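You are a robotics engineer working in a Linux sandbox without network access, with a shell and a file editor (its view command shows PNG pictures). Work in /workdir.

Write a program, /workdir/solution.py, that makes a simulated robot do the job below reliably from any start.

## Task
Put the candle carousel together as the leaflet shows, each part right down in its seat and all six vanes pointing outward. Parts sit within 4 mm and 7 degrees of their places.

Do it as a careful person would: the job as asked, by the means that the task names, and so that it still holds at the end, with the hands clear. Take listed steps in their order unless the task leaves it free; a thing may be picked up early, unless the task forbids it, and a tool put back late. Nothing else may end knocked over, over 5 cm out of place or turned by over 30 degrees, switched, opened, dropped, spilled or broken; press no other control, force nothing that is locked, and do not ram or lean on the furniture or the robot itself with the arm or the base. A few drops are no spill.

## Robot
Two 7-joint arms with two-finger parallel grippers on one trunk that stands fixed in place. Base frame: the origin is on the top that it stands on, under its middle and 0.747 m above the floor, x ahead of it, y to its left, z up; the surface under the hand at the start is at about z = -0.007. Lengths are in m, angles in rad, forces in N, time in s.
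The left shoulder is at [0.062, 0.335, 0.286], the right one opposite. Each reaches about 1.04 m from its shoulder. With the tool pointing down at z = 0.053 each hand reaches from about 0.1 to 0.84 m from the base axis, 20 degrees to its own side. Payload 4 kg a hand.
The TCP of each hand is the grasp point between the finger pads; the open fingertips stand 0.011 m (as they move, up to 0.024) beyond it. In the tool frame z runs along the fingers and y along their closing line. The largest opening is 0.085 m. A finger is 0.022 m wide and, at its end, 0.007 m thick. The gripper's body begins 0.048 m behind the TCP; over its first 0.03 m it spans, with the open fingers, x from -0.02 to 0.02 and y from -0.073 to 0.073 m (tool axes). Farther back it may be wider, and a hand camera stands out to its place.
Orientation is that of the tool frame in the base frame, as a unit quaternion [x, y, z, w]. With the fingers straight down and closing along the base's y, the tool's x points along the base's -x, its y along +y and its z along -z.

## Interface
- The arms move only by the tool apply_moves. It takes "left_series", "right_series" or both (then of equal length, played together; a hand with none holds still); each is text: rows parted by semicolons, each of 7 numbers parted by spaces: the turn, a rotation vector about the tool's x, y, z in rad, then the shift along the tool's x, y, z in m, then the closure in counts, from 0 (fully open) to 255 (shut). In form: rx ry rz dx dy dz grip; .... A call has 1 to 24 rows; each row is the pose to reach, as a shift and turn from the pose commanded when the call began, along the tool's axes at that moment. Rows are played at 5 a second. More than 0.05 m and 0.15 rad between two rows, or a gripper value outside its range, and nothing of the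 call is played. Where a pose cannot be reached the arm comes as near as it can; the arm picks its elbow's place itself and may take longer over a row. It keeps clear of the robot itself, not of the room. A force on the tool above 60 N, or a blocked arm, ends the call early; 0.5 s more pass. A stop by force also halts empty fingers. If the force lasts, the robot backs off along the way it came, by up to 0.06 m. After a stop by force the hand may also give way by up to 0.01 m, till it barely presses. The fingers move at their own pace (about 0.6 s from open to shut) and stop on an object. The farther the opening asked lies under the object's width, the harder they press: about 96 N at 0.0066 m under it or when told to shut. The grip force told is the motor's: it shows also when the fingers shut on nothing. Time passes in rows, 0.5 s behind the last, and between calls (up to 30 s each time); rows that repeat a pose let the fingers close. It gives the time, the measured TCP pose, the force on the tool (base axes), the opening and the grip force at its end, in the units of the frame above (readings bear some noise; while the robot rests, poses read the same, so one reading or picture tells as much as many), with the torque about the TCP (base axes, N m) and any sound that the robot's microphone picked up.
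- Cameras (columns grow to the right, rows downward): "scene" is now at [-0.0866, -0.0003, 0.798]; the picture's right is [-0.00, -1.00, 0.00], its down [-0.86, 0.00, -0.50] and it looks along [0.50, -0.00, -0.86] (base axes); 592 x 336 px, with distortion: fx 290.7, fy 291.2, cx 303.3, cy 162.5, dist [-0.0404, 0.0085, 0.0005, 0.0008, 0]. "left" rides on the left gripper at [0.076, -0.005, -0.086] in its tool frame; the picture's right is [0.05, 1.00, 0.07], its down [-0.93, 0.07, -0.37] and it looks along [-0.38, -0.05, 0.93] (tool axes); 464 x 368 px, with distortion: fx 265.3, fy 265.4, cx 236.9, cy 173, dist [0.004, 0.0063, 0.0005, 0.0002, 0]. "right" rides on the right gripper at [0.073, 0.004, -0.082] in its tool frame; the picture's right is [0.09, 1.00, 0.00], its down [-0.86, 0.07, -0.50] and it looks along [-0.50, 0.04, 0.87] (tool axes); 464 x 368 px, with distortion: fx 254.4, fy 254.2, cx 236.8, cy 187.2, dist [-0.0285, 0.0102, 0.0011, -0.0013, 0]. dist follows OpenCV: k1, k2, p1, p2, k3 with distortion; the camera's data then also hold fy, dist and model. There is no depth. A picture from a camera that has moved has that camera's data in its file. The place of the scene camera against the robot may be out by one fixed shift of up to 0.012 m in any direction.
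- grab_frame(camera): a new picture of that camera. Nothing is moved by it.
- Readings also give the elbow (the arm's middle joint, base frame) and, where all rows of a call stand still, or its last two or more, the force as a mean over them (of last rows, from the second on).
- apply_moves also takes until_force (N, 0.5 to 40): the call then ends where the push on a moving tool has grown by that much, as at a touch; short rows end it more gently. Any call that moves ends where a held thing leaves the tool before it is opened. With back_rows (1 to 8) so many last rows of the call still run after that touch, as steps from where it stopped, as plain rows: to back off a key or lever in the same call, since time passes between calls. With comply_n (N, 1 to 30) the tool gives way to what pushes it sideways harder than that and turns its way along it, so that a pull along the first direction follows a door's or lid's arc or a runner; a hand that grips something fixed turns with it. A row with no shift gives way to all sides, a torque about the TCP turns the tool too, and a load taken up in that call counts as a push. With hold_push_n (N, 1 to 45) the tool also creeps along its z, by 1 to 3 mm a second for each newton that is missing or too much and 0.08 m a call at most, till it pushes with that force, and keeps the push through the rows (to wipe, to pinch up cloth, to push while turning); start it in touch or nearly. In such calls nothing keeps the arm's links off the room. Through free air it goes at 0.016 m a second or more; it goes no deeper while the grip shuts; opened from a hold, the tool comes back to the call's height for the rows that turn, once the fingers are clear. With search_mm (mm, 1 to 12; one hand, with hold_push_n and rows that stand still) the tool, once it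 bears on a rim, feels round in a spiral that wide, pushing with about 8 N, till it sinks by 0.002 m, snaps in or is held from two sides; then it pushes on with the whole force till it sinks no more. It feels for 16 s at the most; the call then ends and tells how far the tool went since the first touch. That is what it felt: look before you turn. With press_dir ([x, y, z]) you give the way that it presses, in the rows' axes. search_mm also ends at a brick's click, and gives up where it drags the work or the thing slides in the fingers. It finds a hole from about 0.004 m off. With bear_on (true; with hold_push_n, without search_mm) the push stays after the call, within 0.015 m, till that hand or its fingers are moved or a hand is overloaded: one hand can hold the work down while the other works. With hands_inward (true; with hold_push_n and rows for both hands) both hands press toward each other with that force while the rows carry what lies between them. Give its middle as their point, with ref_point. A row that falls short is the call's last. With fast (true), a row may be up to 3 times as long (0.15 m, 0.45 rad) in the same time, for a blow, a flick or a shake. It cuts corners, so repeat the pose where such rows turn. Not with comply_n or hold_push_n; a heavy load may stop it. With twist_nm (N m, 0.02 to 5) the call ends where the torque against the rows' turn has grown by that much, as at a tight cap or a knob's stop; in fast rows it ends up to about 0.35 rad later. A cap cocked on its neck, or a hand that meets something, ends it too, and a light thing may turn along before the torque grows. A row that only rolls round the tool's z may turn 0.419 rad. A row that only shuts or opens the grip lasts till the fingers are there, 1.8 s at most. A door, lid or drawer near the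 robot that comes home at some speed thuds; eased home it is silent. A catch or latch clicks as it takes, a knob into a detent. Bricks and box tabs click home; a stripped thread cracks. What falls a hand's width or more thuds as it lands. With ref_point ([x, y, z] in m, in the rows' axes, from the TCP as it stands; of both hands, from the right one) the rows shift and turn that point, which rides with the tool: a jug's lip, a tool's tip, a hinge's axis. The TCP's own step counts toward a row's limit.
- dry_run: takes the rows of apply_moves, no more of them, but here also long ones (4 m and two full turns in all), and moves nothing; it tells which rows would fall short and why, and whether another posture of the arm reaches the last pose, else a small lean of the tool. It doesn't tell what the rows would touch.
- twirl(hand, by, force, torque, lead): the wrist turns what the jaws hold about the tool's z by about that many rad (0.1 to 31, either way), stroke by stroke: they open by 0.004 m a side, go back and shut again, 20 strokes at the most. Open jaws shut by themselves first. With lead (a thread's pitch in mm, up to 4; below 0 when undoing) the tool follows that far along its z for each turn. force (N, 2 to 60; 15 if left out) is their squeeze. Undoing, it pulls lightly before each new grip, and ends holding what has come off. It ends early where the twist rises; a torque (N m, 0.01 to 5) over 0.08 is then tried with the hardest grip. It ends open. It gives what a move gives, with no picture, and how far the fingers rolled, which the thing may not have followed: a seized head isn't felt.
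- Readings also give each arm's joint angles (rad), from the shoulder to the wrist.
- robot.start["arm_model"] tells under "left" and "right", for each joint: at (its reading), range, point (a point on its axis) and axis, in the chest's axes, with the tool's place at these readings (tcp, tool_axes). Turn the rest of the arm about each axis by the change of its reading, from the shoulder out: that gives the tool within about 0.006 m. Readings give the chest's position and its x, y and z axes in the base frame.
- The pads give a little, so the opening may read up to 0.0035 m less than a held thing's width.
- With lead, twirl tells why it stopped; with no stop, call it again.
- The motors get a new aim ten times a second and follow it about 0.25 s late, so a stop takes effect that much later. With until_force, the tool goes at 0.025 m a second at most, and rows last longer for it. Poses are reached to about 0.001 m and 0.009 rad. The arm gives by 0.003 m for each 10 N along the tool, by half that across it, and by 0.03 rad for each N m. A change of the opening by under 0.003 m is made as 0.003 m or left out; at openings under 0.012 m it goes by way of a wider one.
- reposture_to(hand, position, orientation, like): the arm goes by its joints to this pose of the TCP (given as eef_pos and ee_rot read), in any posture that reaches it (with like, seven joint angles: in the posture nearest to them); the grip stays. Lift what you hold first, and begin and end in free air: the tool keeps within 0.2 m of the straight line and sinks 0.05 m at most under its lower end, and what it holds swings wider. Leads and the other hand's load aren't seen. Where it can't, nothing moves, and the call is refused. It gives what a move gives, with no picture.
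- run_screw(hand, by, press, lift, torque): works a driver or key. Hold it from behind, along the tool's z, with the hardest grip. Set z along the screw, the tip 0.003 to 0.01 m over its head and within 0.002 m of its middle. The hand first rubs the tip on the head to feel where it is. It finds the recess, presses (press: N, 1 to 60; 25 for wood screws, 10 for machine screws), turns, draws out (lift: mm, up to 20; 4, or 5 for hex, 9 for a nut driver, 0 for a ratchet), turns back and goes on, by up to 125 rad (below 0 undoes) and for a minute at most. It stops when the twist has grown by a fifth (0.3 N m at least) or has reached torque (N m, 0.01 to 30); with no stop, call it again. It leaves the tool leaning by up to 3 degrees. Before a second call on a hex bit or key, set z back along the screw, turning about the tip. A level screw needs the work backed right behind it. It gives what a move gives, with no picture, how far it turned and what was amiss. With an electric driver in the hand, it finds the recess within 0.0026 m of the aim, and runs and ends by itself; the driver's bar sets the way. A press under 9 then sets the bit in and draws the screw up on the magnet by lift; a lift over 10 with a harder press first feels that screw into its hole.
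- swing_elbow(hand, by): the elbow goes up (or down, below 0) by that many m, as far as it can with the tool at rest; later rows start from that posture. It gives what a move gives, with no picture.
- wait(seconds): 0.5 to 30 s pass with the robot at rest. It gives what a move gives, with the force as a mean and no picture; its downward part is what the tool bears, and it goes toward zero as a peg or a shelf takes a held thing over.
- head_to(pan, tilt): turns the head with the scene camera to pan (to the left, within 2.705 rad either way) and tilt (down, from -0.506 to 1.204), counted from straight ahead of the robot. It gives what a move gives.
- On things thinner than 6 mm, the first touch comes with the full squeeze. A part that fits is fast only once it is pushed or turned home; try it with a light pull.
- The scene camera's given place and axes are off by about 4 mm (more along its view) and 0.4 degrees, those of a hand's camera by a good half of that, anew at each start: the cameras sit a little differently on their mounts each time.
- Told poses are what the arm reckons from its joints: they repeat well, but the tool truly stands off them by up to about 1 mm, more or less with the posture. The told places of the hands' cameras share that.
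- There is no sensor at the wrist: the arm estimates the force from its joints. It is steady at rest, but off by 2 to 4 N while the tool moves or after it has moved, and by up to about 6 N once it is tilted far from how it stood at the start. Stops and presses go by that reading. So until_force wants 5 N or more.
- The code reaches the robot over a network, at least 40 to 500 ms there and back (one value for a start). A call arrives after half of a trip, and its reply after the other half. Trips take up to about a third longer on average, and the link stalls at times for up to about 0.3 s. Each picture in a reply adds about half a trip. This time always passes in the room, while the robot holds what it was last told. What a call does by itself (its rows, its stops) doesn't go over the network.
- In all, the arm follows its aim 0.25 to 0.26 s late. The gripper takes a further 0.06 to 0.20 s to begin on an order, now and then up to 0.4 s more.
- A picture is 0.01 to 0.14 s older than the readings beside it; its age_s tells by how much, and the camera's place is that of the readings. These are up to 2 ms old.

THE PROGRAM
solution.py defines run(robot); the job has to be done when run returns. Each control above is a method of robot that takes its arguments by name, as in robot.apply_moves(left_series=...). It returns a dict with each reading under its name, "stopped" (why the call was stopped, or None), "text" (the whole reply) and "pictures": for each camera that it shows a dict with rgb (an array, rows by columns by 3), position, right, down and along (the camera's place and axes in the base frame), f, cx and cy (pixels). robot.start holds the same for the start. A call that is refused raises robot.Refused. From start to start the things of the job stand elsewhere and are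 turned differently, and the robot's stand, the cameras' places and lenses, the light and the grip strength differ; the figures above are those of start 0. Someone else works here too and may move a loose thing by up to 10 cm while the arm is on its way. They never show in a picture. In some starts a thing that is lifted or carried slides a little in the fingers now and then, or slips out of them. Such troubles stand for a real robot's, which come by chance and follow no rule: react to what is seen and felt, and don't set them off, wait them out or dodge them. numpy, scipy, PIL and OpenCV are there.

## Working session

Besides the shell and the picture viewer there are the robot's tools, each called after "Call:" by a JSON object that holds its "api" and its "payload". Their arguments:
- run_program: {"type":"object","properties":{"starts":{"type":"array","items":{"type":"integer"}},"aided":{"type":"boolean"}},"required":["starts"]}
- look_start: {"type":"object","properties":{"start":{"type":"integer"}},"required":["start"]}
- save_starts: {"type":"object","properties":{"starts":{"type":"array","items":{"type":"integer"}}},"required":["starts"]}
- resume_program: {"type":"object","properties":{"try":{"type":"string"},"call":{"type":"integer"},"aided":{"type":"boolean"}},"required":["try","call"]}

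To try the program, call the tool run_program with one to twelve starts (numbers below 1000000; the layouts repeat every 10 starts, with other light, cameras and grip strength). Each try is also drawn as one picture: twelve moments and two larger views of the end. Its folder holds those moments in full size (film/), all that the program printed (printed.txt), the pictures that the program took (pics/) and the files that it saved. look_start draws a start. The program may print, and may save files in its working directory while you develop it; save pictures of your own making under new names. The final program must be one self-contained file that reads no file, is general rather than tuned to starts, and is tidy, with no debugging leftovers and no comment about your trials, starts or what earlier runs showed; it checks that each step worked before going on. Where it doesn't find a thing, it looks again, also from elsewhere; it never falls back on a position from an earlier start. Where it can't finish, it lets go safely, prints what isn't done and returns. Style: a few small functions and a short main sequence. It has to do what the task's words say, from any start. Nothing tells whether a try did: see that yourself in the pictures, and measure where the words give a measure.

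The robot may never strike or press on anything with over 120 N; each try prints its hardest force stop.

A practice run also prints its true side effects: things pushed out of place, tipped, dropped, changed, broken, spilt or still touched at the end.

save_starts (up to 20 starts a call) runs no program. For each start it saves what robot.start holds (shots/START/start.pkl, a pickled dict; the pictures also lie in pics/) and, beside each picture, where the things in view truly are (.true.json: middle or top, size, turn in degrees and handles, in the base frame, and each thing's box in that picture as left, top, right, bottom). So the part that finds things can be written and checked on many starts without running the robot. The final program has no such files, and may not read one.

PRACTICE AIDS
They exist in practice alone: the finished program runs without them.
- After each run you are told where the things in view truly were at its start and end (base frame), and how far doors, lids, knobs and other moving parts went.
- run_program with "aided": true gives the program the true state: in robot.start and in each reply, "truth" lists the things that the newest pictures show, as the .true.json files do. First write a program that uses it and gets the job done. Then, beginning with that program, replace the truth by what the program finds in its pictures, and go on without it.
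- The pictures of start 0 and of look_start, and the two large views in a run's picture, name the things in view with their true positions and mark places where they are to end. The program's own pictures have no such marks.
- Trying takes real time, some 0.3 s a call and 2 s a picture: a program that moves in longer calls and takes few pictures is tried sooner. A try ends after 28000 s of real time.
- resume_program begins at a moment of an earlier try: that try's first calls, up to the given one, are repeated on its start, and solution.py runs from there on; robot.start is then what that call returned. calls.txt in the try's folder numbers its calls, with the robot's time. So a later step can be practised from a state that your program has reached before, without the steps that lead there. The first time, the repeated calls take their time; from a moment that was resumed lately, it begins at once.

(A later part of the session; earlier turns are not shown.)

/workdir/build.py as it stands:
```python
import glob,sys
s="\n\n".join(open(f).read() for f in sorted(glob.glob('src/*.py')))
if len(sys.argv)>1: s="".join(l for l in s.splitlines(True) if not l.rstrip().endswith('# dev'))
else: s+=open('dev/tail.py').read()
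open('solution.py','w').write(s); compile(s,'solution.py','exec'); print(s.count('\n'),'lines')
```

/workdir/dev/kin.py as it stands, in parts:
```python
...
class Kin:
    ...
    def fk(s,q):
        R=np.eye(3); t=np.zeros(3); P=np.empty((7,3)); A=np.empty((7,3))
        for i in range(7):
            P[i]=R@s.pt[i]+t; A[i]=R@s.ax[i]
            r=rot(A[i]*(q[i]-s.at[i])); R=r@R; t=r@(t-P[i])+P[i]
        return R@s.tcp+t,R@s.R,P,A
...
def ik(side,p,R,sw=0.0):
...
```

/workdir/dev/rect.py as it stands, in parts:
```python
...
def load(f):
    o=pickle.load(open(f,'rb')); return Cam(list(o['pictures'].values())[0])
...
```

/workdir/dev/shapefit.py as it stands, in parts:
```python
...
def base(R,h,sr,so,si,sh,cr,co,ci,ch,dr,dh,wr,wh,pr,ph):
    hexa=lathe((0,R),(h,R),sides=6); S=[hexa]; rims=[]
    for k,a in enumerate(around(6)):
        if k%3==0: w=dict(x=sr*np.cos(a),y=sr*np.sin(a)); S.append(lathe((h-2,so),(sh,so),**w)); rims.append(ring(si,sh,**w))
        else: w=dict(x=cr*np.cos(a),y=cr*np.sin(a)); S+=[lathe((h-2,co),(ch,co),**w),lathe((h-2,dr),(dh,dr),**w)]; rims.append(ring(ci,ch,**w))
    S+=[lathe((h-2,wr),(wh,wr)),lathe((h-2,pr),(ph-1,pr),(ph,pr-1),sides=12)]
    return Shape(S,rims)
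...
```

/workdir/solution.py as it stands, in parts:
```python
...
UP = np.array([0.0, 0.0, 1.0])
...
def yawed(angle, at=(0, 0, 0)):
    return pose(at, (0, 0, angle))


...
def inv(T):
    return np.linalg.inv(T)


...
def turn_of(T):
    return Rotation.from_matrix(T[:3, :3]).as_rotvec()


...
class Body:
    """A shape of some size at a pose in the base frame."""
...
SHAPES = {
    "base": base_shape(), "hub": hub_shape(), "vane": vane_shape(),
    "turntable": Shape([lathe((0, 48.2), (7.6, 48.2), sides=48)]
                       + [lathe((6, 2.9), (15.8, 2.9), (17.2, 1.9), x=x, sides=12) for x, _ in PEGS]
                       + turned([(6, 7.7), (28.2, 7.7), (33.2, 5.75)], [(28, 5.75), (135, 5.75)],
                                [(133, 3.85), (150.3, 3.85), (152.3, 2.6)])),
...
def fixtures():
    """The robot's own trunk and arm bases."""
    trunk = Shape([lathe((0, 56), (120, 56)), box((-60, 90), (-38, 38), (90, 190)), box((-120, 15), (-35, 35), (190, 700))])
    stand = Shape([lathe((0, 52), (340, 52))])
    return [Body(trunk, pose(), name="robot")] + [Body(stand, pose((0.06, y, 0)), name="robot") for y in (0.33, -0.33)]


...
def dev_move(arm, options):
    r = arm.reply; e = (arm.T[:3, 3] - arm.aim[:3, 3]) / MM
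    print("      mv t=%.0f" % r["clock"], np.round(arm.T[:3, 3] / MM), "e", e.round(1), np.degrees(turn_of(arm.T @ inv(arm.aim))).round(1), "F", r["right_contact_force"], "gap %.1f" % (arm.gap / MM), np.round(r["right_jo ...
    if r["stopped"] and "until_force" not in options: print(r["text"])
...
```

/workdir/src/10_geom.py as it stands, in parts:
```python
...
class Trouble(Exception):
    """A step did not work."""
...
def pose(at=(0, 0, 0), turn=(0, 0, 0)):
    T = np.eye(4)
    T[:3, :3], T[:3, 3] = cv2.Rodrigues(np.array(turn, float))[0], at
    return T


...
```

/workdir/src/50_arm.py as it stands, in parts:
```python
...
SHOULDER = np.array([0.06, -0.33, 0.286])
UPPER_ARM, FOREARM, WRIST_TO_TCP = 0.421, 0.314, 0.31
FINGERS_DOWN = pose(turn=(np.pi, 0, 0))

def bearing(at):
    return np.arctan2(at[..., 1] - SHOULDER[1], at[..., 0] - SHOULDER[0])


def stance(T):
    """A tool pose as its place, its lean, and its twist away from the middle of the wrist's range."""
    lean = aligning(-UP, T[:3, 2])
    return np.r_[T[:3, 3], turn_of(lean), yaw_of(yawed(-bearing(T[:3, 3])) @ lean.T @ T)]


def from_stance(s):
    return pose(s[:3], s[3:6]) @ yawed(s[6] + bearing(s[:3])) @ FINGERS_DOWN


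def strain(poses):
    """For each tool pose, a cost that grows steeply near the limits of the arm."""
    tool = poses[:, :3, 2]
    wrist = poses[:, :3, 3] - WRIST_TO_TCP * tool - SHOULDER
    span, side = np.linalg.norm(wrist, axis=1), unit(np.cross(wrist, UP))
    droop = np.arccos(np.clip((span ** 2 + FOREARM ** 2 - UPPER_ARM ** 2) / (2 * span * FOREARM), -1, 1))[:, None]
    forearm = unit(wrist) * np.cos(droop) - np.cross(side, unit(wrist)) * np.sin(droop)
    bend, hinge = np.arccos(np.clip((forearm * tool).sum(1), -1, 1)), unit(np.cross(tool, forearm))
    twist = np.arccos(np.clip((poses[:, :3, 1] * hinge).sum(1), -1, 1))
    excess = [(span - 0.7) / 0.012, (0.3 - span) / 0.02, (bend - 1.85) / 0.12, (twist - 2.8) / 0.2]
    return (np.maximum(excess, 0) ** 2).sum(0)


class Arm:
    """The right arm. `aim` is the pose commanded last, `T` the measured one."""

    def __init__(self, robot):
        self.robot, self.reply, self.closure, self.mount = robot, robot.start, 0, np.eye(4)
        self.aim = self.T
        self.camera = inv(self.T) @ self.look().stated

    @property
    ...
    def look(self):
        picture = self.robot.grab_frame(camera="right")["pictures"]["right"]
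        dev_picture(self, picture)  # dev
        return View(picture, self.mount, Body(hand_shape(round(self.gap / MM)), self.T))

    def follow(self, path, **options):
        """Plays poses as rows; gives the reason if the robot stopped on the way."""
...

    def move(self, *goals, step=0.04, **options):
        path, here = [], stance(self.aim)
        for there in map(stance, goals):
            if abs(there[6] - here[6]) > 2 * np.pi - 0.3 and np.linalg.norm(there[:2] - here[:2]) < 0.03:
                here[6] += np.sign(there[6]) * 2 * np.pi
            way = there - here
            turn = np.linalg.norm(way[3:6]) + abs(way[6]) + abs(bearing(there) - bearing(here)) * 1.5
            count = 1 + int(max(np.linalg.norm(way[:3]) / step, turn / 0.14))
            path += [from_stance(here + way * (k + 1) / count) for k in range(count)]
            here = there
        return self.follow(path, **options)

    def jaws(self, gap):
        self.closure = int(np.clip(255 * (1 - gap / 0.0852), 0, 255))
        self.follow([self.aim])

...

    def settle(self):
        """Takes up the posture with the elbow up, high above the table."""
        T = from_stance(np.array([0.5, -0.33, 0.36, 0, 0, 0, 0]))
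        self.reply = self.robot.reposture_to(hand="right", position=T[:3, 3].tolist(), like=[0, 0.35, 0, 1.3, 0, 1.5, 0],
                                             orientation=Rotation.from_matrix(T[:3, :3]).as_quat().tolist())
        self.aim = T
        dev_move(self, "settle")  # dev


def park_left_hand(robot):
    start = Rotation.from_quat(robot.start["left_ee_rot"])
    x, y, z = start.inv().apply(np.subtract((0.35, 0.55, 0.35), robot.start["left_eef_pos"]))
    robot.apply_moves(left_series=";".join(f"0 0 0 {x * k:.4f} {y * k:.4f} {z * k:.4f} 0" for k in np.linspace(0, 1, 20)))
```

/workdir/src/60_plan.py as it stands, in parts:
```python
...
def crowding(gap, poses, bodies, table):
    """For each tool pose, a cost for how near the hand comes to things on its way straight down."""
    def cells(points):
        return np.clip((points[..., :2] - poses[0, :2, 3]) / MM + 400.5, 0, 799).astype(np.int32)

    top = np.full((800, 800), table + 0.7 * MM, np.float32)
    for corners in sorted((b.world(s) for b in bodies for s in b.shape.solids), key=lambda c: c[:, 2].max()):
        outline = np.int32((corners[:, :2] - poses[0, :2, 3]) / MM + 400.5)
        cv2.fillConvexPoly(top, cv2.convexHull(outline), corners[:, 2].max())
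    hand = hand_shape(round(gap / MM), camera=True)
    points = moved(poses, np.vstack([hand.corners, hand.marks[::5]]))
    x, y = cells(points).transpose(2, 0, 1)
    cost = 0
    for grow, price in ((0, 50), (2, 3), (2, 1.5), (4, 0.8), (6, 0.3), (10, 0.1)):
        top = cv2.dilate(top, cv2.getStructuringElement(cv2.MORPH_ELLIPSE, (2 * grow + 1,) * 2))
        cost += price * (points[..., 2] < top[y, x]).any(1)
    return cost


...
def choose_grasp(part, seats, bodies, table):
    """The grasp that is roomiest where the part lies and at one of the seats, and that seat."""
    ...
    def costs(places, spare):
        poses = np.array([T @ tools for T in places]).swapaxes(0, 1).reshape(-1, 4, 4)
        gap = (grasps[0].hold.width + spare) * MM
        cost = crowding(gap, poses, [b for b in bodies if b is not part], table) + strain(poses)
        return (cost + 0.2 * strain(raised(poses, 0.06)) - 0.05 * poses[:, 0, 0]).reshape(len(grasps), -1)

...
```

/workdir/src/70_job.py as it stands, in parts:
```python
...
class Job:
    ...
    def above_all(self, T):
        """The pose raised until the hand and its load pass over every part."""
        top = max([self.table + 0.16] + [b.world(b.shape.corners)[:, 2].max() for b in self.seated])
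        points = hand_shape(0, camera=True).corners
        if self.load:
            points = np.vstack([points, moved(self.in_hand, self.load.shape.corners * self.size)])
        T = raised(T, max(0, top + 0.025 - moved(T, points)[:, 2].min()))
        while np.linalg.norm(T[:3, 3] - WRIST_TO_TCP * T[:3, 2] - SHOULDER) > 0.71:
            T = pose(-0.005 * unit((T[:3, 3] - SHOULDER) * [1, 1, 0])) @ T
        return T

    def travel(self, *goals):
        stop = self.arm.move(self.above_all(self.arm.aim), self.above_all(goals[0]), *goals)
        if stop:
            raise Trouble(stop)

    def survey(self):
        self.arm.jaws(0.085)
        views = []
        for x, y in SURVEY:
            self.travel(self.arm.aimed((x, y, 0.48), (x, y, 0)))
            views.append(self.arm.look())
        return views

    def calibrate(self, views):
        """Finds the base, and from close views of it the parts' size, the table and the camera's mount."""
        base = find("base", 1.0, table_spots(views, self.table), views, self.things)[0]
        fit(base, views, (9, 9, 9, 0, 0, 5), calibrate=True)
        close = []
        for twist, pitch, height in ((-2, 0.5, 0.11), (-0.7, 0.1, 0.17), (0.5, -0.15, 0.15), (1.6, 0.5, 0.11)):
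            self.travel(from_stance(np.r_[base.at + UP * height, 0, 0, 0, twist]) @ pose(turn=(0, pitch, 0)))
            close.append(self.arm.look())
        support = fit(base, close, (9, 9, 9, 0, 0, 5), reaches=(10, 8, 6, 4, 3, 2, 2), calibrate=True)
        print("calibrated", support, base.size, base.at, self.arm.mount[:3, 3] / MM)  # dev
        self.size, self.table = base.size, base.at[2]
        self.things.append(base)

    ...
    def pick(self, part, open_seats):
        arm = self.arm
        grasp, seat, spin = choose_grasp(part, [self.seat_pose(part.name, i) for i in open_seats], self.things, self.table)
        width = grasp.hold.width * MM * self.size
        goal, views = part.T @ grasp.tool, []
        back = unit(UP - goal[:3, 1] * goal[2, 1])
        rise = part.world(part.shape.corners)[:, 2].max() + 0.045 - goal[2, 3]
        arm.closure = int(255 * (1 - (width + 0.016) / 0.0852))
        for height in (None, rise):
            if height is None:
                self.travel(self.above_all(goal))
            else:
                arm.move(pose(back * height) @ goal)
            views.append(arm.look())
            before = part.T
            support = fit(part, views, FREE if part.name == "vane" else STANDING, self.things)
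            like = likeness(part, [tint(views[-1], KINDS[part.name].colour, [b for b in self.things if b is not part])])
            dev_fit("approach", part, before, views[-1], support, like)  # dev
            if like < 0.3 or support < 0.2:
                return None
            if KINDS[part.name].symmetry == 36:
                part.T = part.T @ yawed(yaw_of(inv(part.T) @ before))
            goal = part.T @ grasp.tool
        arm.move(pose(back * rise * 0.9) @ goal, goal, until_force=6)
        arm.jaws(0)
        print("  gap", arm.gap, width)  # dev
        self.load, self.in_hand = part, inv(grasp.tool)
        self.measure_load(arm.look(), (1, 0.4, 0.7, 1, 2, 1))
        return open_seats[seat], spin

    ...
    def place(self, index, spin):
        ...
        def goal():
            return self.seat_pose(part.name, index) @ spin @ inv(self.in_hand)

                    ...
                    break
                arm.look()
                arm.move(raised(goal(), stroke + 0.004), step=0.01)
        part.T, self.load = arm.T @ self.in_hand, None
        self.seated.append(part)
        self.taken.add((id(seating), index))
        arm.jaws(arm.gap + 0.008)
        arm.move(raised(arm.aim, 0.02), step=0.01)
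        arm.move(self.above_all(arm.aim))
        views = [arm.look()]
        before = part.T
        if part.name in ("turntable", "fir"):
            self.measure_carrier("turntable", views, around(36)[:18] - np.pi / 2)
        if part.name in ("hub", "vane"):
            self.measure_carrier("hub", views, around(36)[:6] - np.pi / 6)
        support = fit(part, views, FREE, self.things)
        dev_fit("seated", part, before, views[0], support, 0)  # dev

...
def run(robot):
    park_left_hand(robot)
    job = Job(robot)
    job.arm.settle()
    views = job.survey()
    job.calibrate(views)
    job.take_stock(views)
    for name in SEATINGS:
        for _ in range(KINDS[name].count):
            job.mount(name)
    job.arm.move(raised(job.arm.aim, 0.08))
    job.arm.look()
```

```bash
cd /workdir && python - <<'E'
s=open('src/50_arm.py').read()
a=s.index("    def move(self, *goals"); b=s.index("    def jaws")
s=s[:a]+'''    def move(self, goal, step=0.04, unwind=False, **options):
        """Goes straight to the goal; with `unwind`, twisting the way that the wrist's range allows."""
        here, there = stance(self.aim), stance(goal)
        here[6] += 2 * np.pi * round(((self.reply["right_joint angles"][6] if unwind else there[6]) - here[6]) / (2 * np.pi))
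        way = there - here
        turn = np.linalg.norm(way[3:6]) + abs(way[6]) + abs(bearing(there) - bearing(here)) * 1.5
        count = 1 + int(max(np.linalg.norm(way[:3]) / step, turn / 0.14))
        return self.follow([from_stance(here + way * (k + 1) / count) for k in range(count)], **options)

'''+s[b:]
s=s.replace("(poses[:, :3, 1] * hinge).sum(1), -1, 1))","(poses[:, :3, 1] * hinge).sum(1) * np.sign((side * hinge).sum(1)), -1, 1))")
open('src/50_arm.py','w').write(s)
s=open('src/70_job.py').read()
a=s.index("    def travel"); b=s.index("    def survey")
s=s[:a]+'''    def travel(self, goal):
        for T, unwind in ((self.above_all(self.arm.aim), False), (self.above_all(goal), True), (goal, False)):
            if not np.allclose(T, self.arm.aim, atol=1e-4):
                stop = self.arm.move(T, unwind=unwind)
                if stop:
                    raise Trouble(stop)

'''+s[b:]
s=s.replace("arm.move(pose(back * rise * 0.9) @ goal, goal, until_force=6)","arm.move(pose(back * (rise - 0.01)) @ goal)\n        arm.move(goal, until_force=6)")
open('src/70_job.py','w').write(s)
E
python build.py; wc -l src/*
```

```text
888 lines
  172 src/10_geom.py
   95 src/20_models.py
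  118 src/30_vision.py
  106 src/40_search.py
  101 src/50_arm.py
   67 src/60_plan.py
  195 src/70_job.py
  854 total
```

Call:
{"api": "run_program", "payload": {"starts": [31,32]}}

```text
start 31: the program ran to its end; ended at 67 s after 34 calls; force stops 0; side effects: none; picture: runs/007_start31/film.png
truly, at the start (base frame, m): carousel base middle [0.416, -0.053, 0.018], turned 146.0 degrees; turntable middle [0.205, 0.044, 0.073], turned 164.0 degrees; toy fir middle [0.159, 0.152, 0.027], turned -58.0 degrees; toy snowman middle [0.124, -0.099, 0.026], turned 76.0 degrees; turned post middle [0.332, 0.106, 0.062], turned 157.0 degrees; turned post middle [0.41, 0.163, 0.062], turned 121.0 degrees; cross beam middle [0.538, 0.043, 0.003], turned 143.0 degrees; small candle middle [0.363, 0.151, 0.031], turned 129.0 degrees; small candle middle [0.262, 0.178, 0.031], turned 129.0 degrees; small candle middle [0.327, 0.244, 0.031], turned 141.0 degrees; small candle middle [0.304, 0.159, 0.031], turned 167.0 degrees; vane hub middle [0.528, -0.196, 0.01], turned -47.0 degrees; vane middle [0.768, -0.17, 0.019], turned -46.0 degrees; vane middle [0.729, -0.208, 0.019], turned -46.0 degrees; vane middle [0.69, -0.245, 0.019], turned -46.0 degrees; vane middle [0.651, -0.282, 0.019], turned -46.0 degrees
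truly, at the end (base frame, m): carousel base middle [0.416, -0.053, 0.018], turned 146.0 degrees; turntable middle [0.205, 0.044, 0.073], turned 164.0 degrees; toy fir middle [0.159, 0.152, 0.027], turned -58.0 degrees; toy snowman middle [0.124, -0.099, 0.026], turned 76.0 degrees; turned post middle [0.332, 0.106, 0.062], turned 157.0 degrees; turned post middle [0.41, 0.163, 0.062], turned 121.0 degrees; cross beam middle [0.538, 0.043, 0.003], turned 143.0 degrees; small candle middle [0.363, 0.151, 0.031], turned 129.0 degrees; small candle middle [0.262, 0.178, 0.031], turned 129.0 degrees; small candle middle [0.327, 0.244, 0.031], turned 141.0 degrees; small candle middle [0.304, 0.159, 0.031], turned 167.0 degrees; vane hub middle [0.528, -0.196, 0.01], turned -47.0 degrees; vane middle [0.768, -0.17, 0.019], turned -46.0 degrees; vane middle [0.729, -0.208, 0.019], turned -46.0 degrees; vane middle [0.69, -0.245, 0.019], turned -46.0 degrees; vane middle [0.651, -0.282, 0.019], turned -46.0 degrees

start 32: the program ran to its end; ended at 62 s after 34 calls; force stops 0; side effects: none; picture: runs/007_start32/film.png
truly, at the start (base frame, m): carousel base middle [0.389, -0.102, 0.014], turned 127.0 degrees; turntable middle [0.198, 0.04, 0.067], turned 150.0 degrees; toy fir middle [0.217, -0.204, 0.023], turned 32.0 degrees; toy snowman middle [0.191, 0.189, 0.022], turned 158.0 degrees; turned post middle [0.325, 0.063, 0.056], turned 142.0 degrees; turned post middle [0.26, 0.144, 0.056], turned 163.0 degrees; cross beam middle [0.565, 0.002, 0.0], turned 117.0 degrees; small candle middle [0.436, 0.146, 0.027], turned 166.0 degrees; small candle middle [0.365, 0.198, 0.027], turned 107.0 degrees; small candle middle [0.334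, 0.13, 0.027], turned 165.0 degrees; small candle middle [0.306, 0.245, 0.027], turned 159.0 degrees; vane hub middle [0.488, -0.244, 0.006], turned 172.0 degrees; vane middle [0.728, -0.36, 0.001], turned 33.0 degrees; vane middle [0.716, -0.2, 0.015], turned -44.0 degrees; vane middle [0.68, -0.237, 0.015], turned -44.0 degrees; vane middle [0.644, -0.274, 0.015], turned -44.0 degrees
truly, at the end (base frame, m): carousel base middle [0.389, -0.102, 0.014], turned 127.0 degrees; turntable middle [0.198, 0.04, 0.067], turned 150.0 degrees; toy fir middle [0.217, -0.204, 0.023], turned 32.0 degrees; toy snowman middle [0.191, 0.189, 0.022], turned 158.0 degrees; turned post middle [0.325, 0.063, 0.056], turned 142.0 degrees; turned post middle [0.26, 0.144, 0.056], turned 163.0 degrees; cross beam middle [0.565, 0.002, 0.0], turned 117.0 degrees; small candle middle [0.436, 0.146, 0.027], turned 166.0 degrees; small candle middle [0.365, 0.198, 0.027], turned 107.0 degrees; small candle middle [0.334, 0.13, 0.027], turned 165.0 degrees; small candle middle [0.306, 0.245, 0.027], turned 159.0 degrees; vane hub middle [0.488, -0.244, 0.006], turned 172.0 degrees; vane middle [0.728, -0.36, 0.001], turned 33.0 degrees; vane middle [0.716, -0.2, 0.015], turned -44.0 degrees; vane middle [0.68, -0.237, 0.015], turned -44.0 degrees; vane middle [0.644, -0.274, 0.015], turned -44.0 degrees
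```

```bash
cd /workdir && grep -v '^\s*$' runs/007_start31/printed.txt | cut -c1-260
```

```text
      mv t=13 [ 500. -330.  360.] e [ 0.  -0.2  0. ] [-0.1  0.1 -0. ] F [1.7, 0.3, -1.4] gap 85.1 [-0.   0.3 -0.   1.3  0.   1.5 -0. ] settle  
      mv t=14 [ 500. -330.  360.] e [ 0.2 -0.2  0.1] [-0.1  0.1 -0. ] F [1.8, 0.1, -2.3] gap 85.1 [-0.   0.3 -0.   1.3  0.   1.5 -0. ]   
      mv t=16 [ 418. -413.  372.] e [-0.7 -0.3  0. ] [ 0.3 -0.3  0. ] F [1.6, 0.0, -2.0] gap 85.1 [-0.2 -0.2  0.1  1.9  0.   1.  -0. ]   
      mv t=19 [ 648. -397.  373.] e [-0.7 -0.5  0.8] [0.1 0.3 0. ] F [1.4, 0.8, -2.0] gap 85.1 [-0.1  0.4  0.   1.3 -0.   1.   0. ]   
      mv t=22 [ 650. -179.  373.] e [ 0.5 -1.1  0.6] [-0.1  0.   0. ] F [0.6, -0.8, -0.8] gap 85.1 [ 0.2  0.4 -0.1  1.2  0.1  1.1 -0. ]   
      mv t=25 [ 451. -190.  373.] e [1.3 0.3 0.4] [ 0.1  0.2 -0.1] F [1.1, -1.1, -0.8] gap 85.1 [ 0.2 -0.1 -0.2  1.8 -0.   1.   0. ]   
      mv t=28 [399.  37. 372.] e [ 0.8  0.1 -0.4] [-0.   0.2  0. ] F [1.1, -0.3, -3.0] gap 85.1 [ 0.5  0.2 -0.4  1.6  0.1  1.  -0.1]   
      mv t=30 [229. 111. 372.] e [ 0.2  0.6 -0.1] [ 0.2 -0.3  0.1] F [0.6, 0.6, -3.0] gap 85.1 [ 0.7  0.1 -0.6  1.7  0.1  0.9 -0.1]   
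      mv t=32 [ 202. -126.  372.] e [-0.2 -0.1 -0.1] [ 0.4  0.  -0.1] F [2.0, 0.2, -2.8] gap 85.1 [ 0.6 -0.5 -0.2  2.1 -0.2  1.1  0.3]   
      mv t=44 [399. -58. 219.] e [-0.3  0.2  0.1] [0.2 0.1 0. ] F [2.7, 0.8, -0.5] gap 85.1 [ 0.7  0.6 -0.4  1.5  0.5  1.4 -2.4]   
      mv t=45 [417. -52. 205.] e [ 0.2 -0.2  0.3] [0.2 0.  0.1] F [0.0, -0.3, 0.9] gap 85.1 [ 0.7  0.7 -0.3  1.4  0.5  1.5 -2.5]   
      mv t=46 [417. -52. 109.] e [-0.1 -0.3  0.1] [-0.  0. -0.] F [1.5, 1.5, -0.4] gap 85.1 [ 0.7  0.8 -0.3  1.5  0.6  1.3 -2.6]   
      mv t=49 [417. -52. 204.] e [ 0.5 -0.1 -0.8] [ 0.   0.1 -0.1] F [0.6, 0.1, -0.1] gap 85.1 [ 0.7  0.7 -0.3  1.4  0.5  1.5 -2.5]   
      mv t=52 [418. -51. 203.] e [ 0.7  0.4 -0.1] [-0.2  0.   0.1] F [1.0, 0.3, -2.4] gap 85.1 [ 0.2  0.5 -0.8  1.7  0.5  1.1 -1.2]   
      mv t=54 [416. -52. 169.] e [-0.3  0.2 -0.1] [-0.2  0.   0.1] F [0.3, 0.2, -2.0] gap 85.1 [ 0.2  0.6 -0.8  1.8  0.6  1.  -1.2]   
      mv t=55 [417. -53. 203.] e [ 0.2 -0.8  0.3] [-0.1  0.   0.1] F [2.6, -0.3, -2.2] gap 85.1 [ 0.2  0.5 -0.8  1.7  0.5  1.1 -1.2]   
      mv t=58 [417. -52. 203.] e [-0.2 -0.4 -0.2] [-0.2  0.3  0.2] F [1.6, 2.5, -0.4] gap 85.1 [ 0.1  0.8 -1.1  1.5  0.7  1.4 -0.1]   
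      mv t=59 [416. -52. 148.] e [-0.3  0.  -0.7] [-0.2  0.2  0.1] F [1.9, 0.3, -0.5] gap 85.1 [ 0.1  0.8 -1.   1.6  0.7  1.3 -0.1]   
      mv t=62 [417. -52. 203.] e [ 0.5 -0.3 -0.3] [-0.1 -0.  -0. ] F [1.0, 1.4, -2.0] gap 85.1 [ 0.1  0.8 -1.1  1.5  0.7  1.4 -0.1]   
      mv t=65 [417. -52. 205.] e [ 0.6 -0.1  0. ] [-0.  0. -0.] F [2.3, 0.4, -1.7] gap 85.1 [-0.3  1.1 -1.6  1.6  0.7  1.3  1.1]   
      mv t=67 [417. -52. 109.] e [ 0.3  0.  -0.1] [-0.  0. -0.] F [1.4, 0.2, -2.2] gap 85.1 [-0.3  1.3 -1.5  1.7  0.8  1.2  1.1]   
calibrated 0.6781984004255782 1.000466664733042 [ 0.42 -0.05 -0.  ] [1.03 1.78 1.91]
found leaflet [([0.483, -0.414, -0.001], [0.71, 0.16])]
found turntable [([0.206, 0.044, -0.002], [0.51, 0.63]), ([0.776, -0.206, 0.001], [0.3, 0.12])]
found vane [([0.736, -0.137, 0.021], [0.71, 0.63]), ([0.541, -0.323, 0.021], [0.71, 0.61]), ([0.58, -0.286, 0.021], [0.69, 0.61]), ([0.697, -0.174, 0.021], [0.66, 0.64]), ([0.619, -0.249, 0.021], [0.65, 0.59]), ([0.658, -0.211, 0.021], [0.63, 0.61]), ([0.552, 
found rack [([0.618, -0.248, -0.002], [0.67, 0.35])]
found beam [([0.54, 0.043, -0.003], [0.57, 0.73])]
found hub [([0.529, -0.196, -0.003], [0.61, 0.74])]
found candle [([0.264, 0.178, -0.003], [0.4, 0.79]), ([0.328, 0.244, -0.003], [0.34, 0.71]), ([0.365, 0.151, -0.003], [0.34, 0.63]), ([0.306, 0.159, -0.003], [0.33, 0.66]), ([0.266, 0.193, -0.003], [0.04, 0.21])]
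found post [([0.333, 0.106, -0.003], [0.53, 0.48]), ([0.411, 0.163, -0.004], [0.48, 0.53]), ([0.727, -0.122, 0.006], [0.34, 0.17])]
found fir [([0.16, 0.152, -0.003], [0.62, 0.3]), ([0.588, -0.496, 0.013], [-0.11, 0.0])]
found snowman [([0.125, -0.098, -0.003], [0.47, 0.46]), ([0.763, -0.065, 0.009], [0.34, 0.09])]
turntable 67.0
Traceback (most recent call last):
  File "solution.py", line 886, in run
    try: _run(robot)
         ~~~~^^^^^^^
  File "solution.py", line 864, in run
    job.mount(name)
    ~~~~~~~~~^^^^^^
  File "solution.py", line 849, in mount
    seat = self.pick(self.loose(name)[0], open_seats)
  File "solution.py", line 758, in pick
    grasp, seat, spin = choose_grasp(part, [self.seat_pose(part.name, i) for i in open_seats], self.things, self.table)
                        ~~~~~~~~~~~~^^^^^^^^^^^^^^^^^^^^^^^^^^^^^^^^^^^^^^^^^^^^^^^^^^^^^^^^^^^^^^^^^^^^^^^^^^^^^^^^^^^
  File "solution.py", line 664, in choose_grasp
    taking, putting = costs([part.T], 16), costs(seats, 8)
                      ~~~~~^^^^^^^^^^^^^^
  File "solution.py", line 661, in costs
    cost = crowding(gap, poses, [b for b in bodies if b is not part], table) + strain(poses)
           ~~~~~~~~^^^^^^^^^^^^^^^^^^^^^^^^^^^^^^^^^^^^^^^^^^^^^^^^^^^^^^^^^
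  File "solution.py", line 635, in crowding
    cost += price * (points[..., 2] < top[y, x]).any(1)
numpy._core._exceptions._UFuncOutputCastingError: Cannot cast ufunc 'add' output from dtype('float64') to dtype('int64') with casting rule 'same_kind'
```

```bash
cd /workdir && python - <<'E'
s=open('src/50_arm.py').read()
a=s.index("def bearing"); b=s.index("class Arm")
s=s[:a]+'''def wrist_of(poses):
    return poses[..., :3, 3] - WRIST_TO_TCP * poses[..., :3, 2] - SHOULDER


def joints(poses):
    """For each tool pose, the joint angles that reach it with the elbow up."""
    wrist = wrist_of(poses)
    span, bearing = np.linalg.norm(wrist, axis=1), np.arctan2(wrist[:, 1], wrist[:, 0])
    elbow = np.arccos(np.clip((span ** 2 - UPPER_ARM ** 2 - FOREARM ** 2) / (2 * UPPER_ARM * FOREARM), -1, 1))
    shoulder = np.arccos(wrist[:, 2] / span) - np.arctan2(np.sin(elbow), UPPER_ARM / FOREARM + np.cos(elbow))
    tool = Rotation.from_euler("ZY", np.c_[bearing, shoulder + elbow]).inv().as_matrix() @ poses[:, :3, :3]
    roll = np.arctan(tool[:, 1, 2] / (tool[:, 0, 2] + 1e-9))
    tool = Rotation.from_rotvec(-roll[:, None] * UP).as_matrix() @ tool
    bend, twist = np.arctan2(tool[:, 0, 2], tool[:, 2, 2]), np.arctan2(tool[:, 1, 0], -tool[:, 1, 1])
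    return np.c_[bearing, shoulder, 0 * roll, elbow, -roll, bend, twist]


def strain(poses):
    """For each tool pose, a cost that grows steeply near the limits of the arm."""
    span, (bend, twist) = np.linalg.norm(wrist_of(poses), axis=1), abs(joints(poses)[:, 5:]).T
    excess = [(span - 0.7) / 0.012, (0.3 - span) / 0.02, (bend - 1.85) / 0.12, (twist - 2.8) / 0.2, twist / 8]
    return (np.maximum(excess, 0) ** 2).sum(0)


'''+s[b:]
a=s.index("    def move(self"); b=s.index("    def jaws")
s=s[:a]+'''    def move(self, goal, step=0.04, **options):
        way = inv(self.aim) @ goal
        count = 1 + int(max(np.linalg.norm(way[:3, 3]) / step, np.linalg.norm(turn_of(way)) / 0.14))
        shares = np.arange(1, count + 1) / count
        return self.follow([self.aim @ pose(way[:3, 3] * k, turn_of(way) * k) for k in shares], **options)

    def swing(self, goal):
        """Goes through free air by the joints, into the posture with the elbow up."""
        try:
            self.reply = self.robot.reposture_to(
                hand="right", position=goal[:3, 3].tolist(), like=joints(goal[None])[0].clip(-3, 3).tolist(),
                orientation=Rotation.from_matrix(goal[:3, :3]).as_quat().tolist())
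        except self.robot.Refused as refusal:
            print("REFUSED", refusal, joints(goal[None]))  # dev
            return self.move(goal)
        self.aim = self.T if self.reply["stopped"] else goal
        dev_move(self, "swing")  # dev
        return self.reply["stopped"]

'''+s[b:]
a=s.index("\n    def settle"); b=s.index("\n\ndef park_left")
s=s[:a]+s[b:]
open('src/50_arm.py','w').write(s)
s=open('src/70_job.py').read()
a=s.index("    def travel"); b=s.index("    def survey")
s=s[:a]+'''    def travel(self, goal):
        arm = self.arm
        for go, T in ((arm.move, self.above_all(arm.aim)), (arm.swing, self.above_all(goal)), (arm.move, goal)):
            if not np.allclose(T, arm.aim, atol=1e-4):
                stop = go(T)
                if stop:
                    raise Trouble(stop)

'''+s[b:]
s=s.replace("    job.arm.settle()\n","").replace("from_stance(np.r_[base.at + UP * height, 0, 0, 0, twist]) @ pose","yawed(twist, base.at + UP * height) @ FINGERS_DOWN @ pose").replace("((-2, 0.5, 0.11), (-0.7, 0.1, 0.17), (0.5, -0.15, 0.15), (1.6, 0.5, 0.11))","((-1.4, 0.5, 0.11), (-0.1, 0.1, 0.17), (1.1, -0.15, 0.15), (2.3, 0.5, 0.11))")
s=s.replace("np.linalg.norm(T[:3, 3] - WRIST_TO_TCP * T[:3, 2] - SHOULDER)","np.linalg.norm(wrist_of(T))")
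s=s.replace("        arm.closure = int(255 * (1 - (width + 0.016) / 0.0852))\n","").replace("            else:\n                arm.move(pose(back * height)","            else:\n                arm.closure = int(255 * (1 - (width + 0.016) / 0.0852))\n                arm.move(pose(back * height)")
s=s.replace("        arm.move(self.above_all(arm.aim))\n        views = [arm.look()]","        arm.move(self.above_all(arm.aim))\n        arm.jaws(0.085)\n        views = [arm.look()]")
open('src/70_job.py','w').write(s)
s=open('src/60_plan.py').read().replace("    cost = 0\n","    cost = np.zeros(len(poses))\n").replace(" - 0.05 * poses[:, 0, 0])",")"); open('src/60_plan.py','w').write(s)
E
python build.py; python - <<'E'
exec(open('/workdir/dev/lib0.py').read()); exec(open('/workdir/dev/kin.py').read())
import solution as S, pickle
K=Kin(pickle.load(open('shots/1/start.pkl','rb')),'right')
rng=np.random.default_rng(0); out=[]
for k in range(300):
    Ts=np.array([S.pose(rng.uniform([.1,-.4,.22],[.75,.25,.22]),[*rng.normal(0,.2,2),0])@S.yawed(rng.uniform(-3,3))@S.FINGERS_DOWN for _ in range(2)])
    if S.strain(Ts).max()>2: continue
    q=S.joints(Ts); assert np.allclose(q[0],ik('right',Ts[0,:3,3],Ts[0,:3,:3]),atol=.06),(q[0],ik('right',Ts[0,:3,3],Ts[0,:3,:3]))
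    z=[K.fk(q[0]+(q[1]-q[0])*t)[0][2] for t in np.linspace(0,1,11)]; out.append((min(z)-.22,max(z)-.22))
print(np.percentile(out,[0,5,50,95,100],axis=0)*1000)
# planner offline
import time
for n in S.HOLDS:
    b=S.Body(S.SHAPES[n],S.yawed(.3,(.3,.1,0.02 if n=='vane' else 0)),1.,n); t=time.time(); g=S.choose_grasp(b,[S.pose((.4,-.1,.02)),S.pose((.45,-.1,.02))],S.fixtures()+[b],0); print(g[0].tool[:3,3],time.time()-t)
E
```

```text
888 lines
[[-32.03  -0.24]
 [-12.55  -0.17]
 [ -0.33   0.49]
 [ -0.08  36.42]
 [  0.01  69.85]]
  plan turntable [0. 0. 0.]
[-0.    0.    0.12] 0.6214101314544678
  plan fir [0. 0. 0.]
[-0.    0.    0.03] 0.5380830764770508
  plan snowman [0. 0. 0.]
[-0.    0.    0.03] 0.5274345874786377
  plan candle [0. 0. 0.]
[-0.    0.    0.05] 0.5466976165771484
  plan post [0. 0. 0.]
[-0.   0.   0.1] 0.6240084171295166
  plan beam [0.   0.01 0.01]
[0.   0.   0.02] 0.150665283203125
  plan hub [0. 0. 0.]
[-0.    0.    0.02] 0.3216993808746338
  plan vane [0.   0.11 0.12]
[ 0.01 -0.    0.03] 0.3001246452331543
```

```bash
cd /workdir && wc -l src/*.py dev/*.py && cat build.py
```

```text
  172 src/10_geom.py
   95 src/20_models.py
  118 src/30_vision.py
  106 src/40_search.py
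  100 src/50_arm.py
   67 src/60_plan.py
  196 src/70_job.py
    8 dev/cal1.py
   10 dev/cal2.py
   18 dev/cal3.py
    8 dev/cal4.py
   14 dev/cal5.py
   10 dev/cal6.py
   19 dev/col.py
   12 dev/d.py
   13 dev/det.py
    7 dev/h1.py
   42 dev/kin.py
   52 dev/lib0.py
   17 dev/mont.py
   29 dev/rect.py
    8 dev/rest.py
   85 dev/shapefit.py
   22 dev/tail.py
    6 dev/tv.py
 1234 total
import glob,sys
s="\n\n".join(open(f).read() for f in sorted(glob.glob('src/*.py')))
if len(sys.argv)>1: s="".join(l for l in s.splitlines(True) if not l.rstrip().endswith('# dev'))
else: s+=open('dev/tail.py').read()
open('solution.py','w').write(s); compile(s,'solution.py','exec'); print(s.count('\n'),'lines')
```

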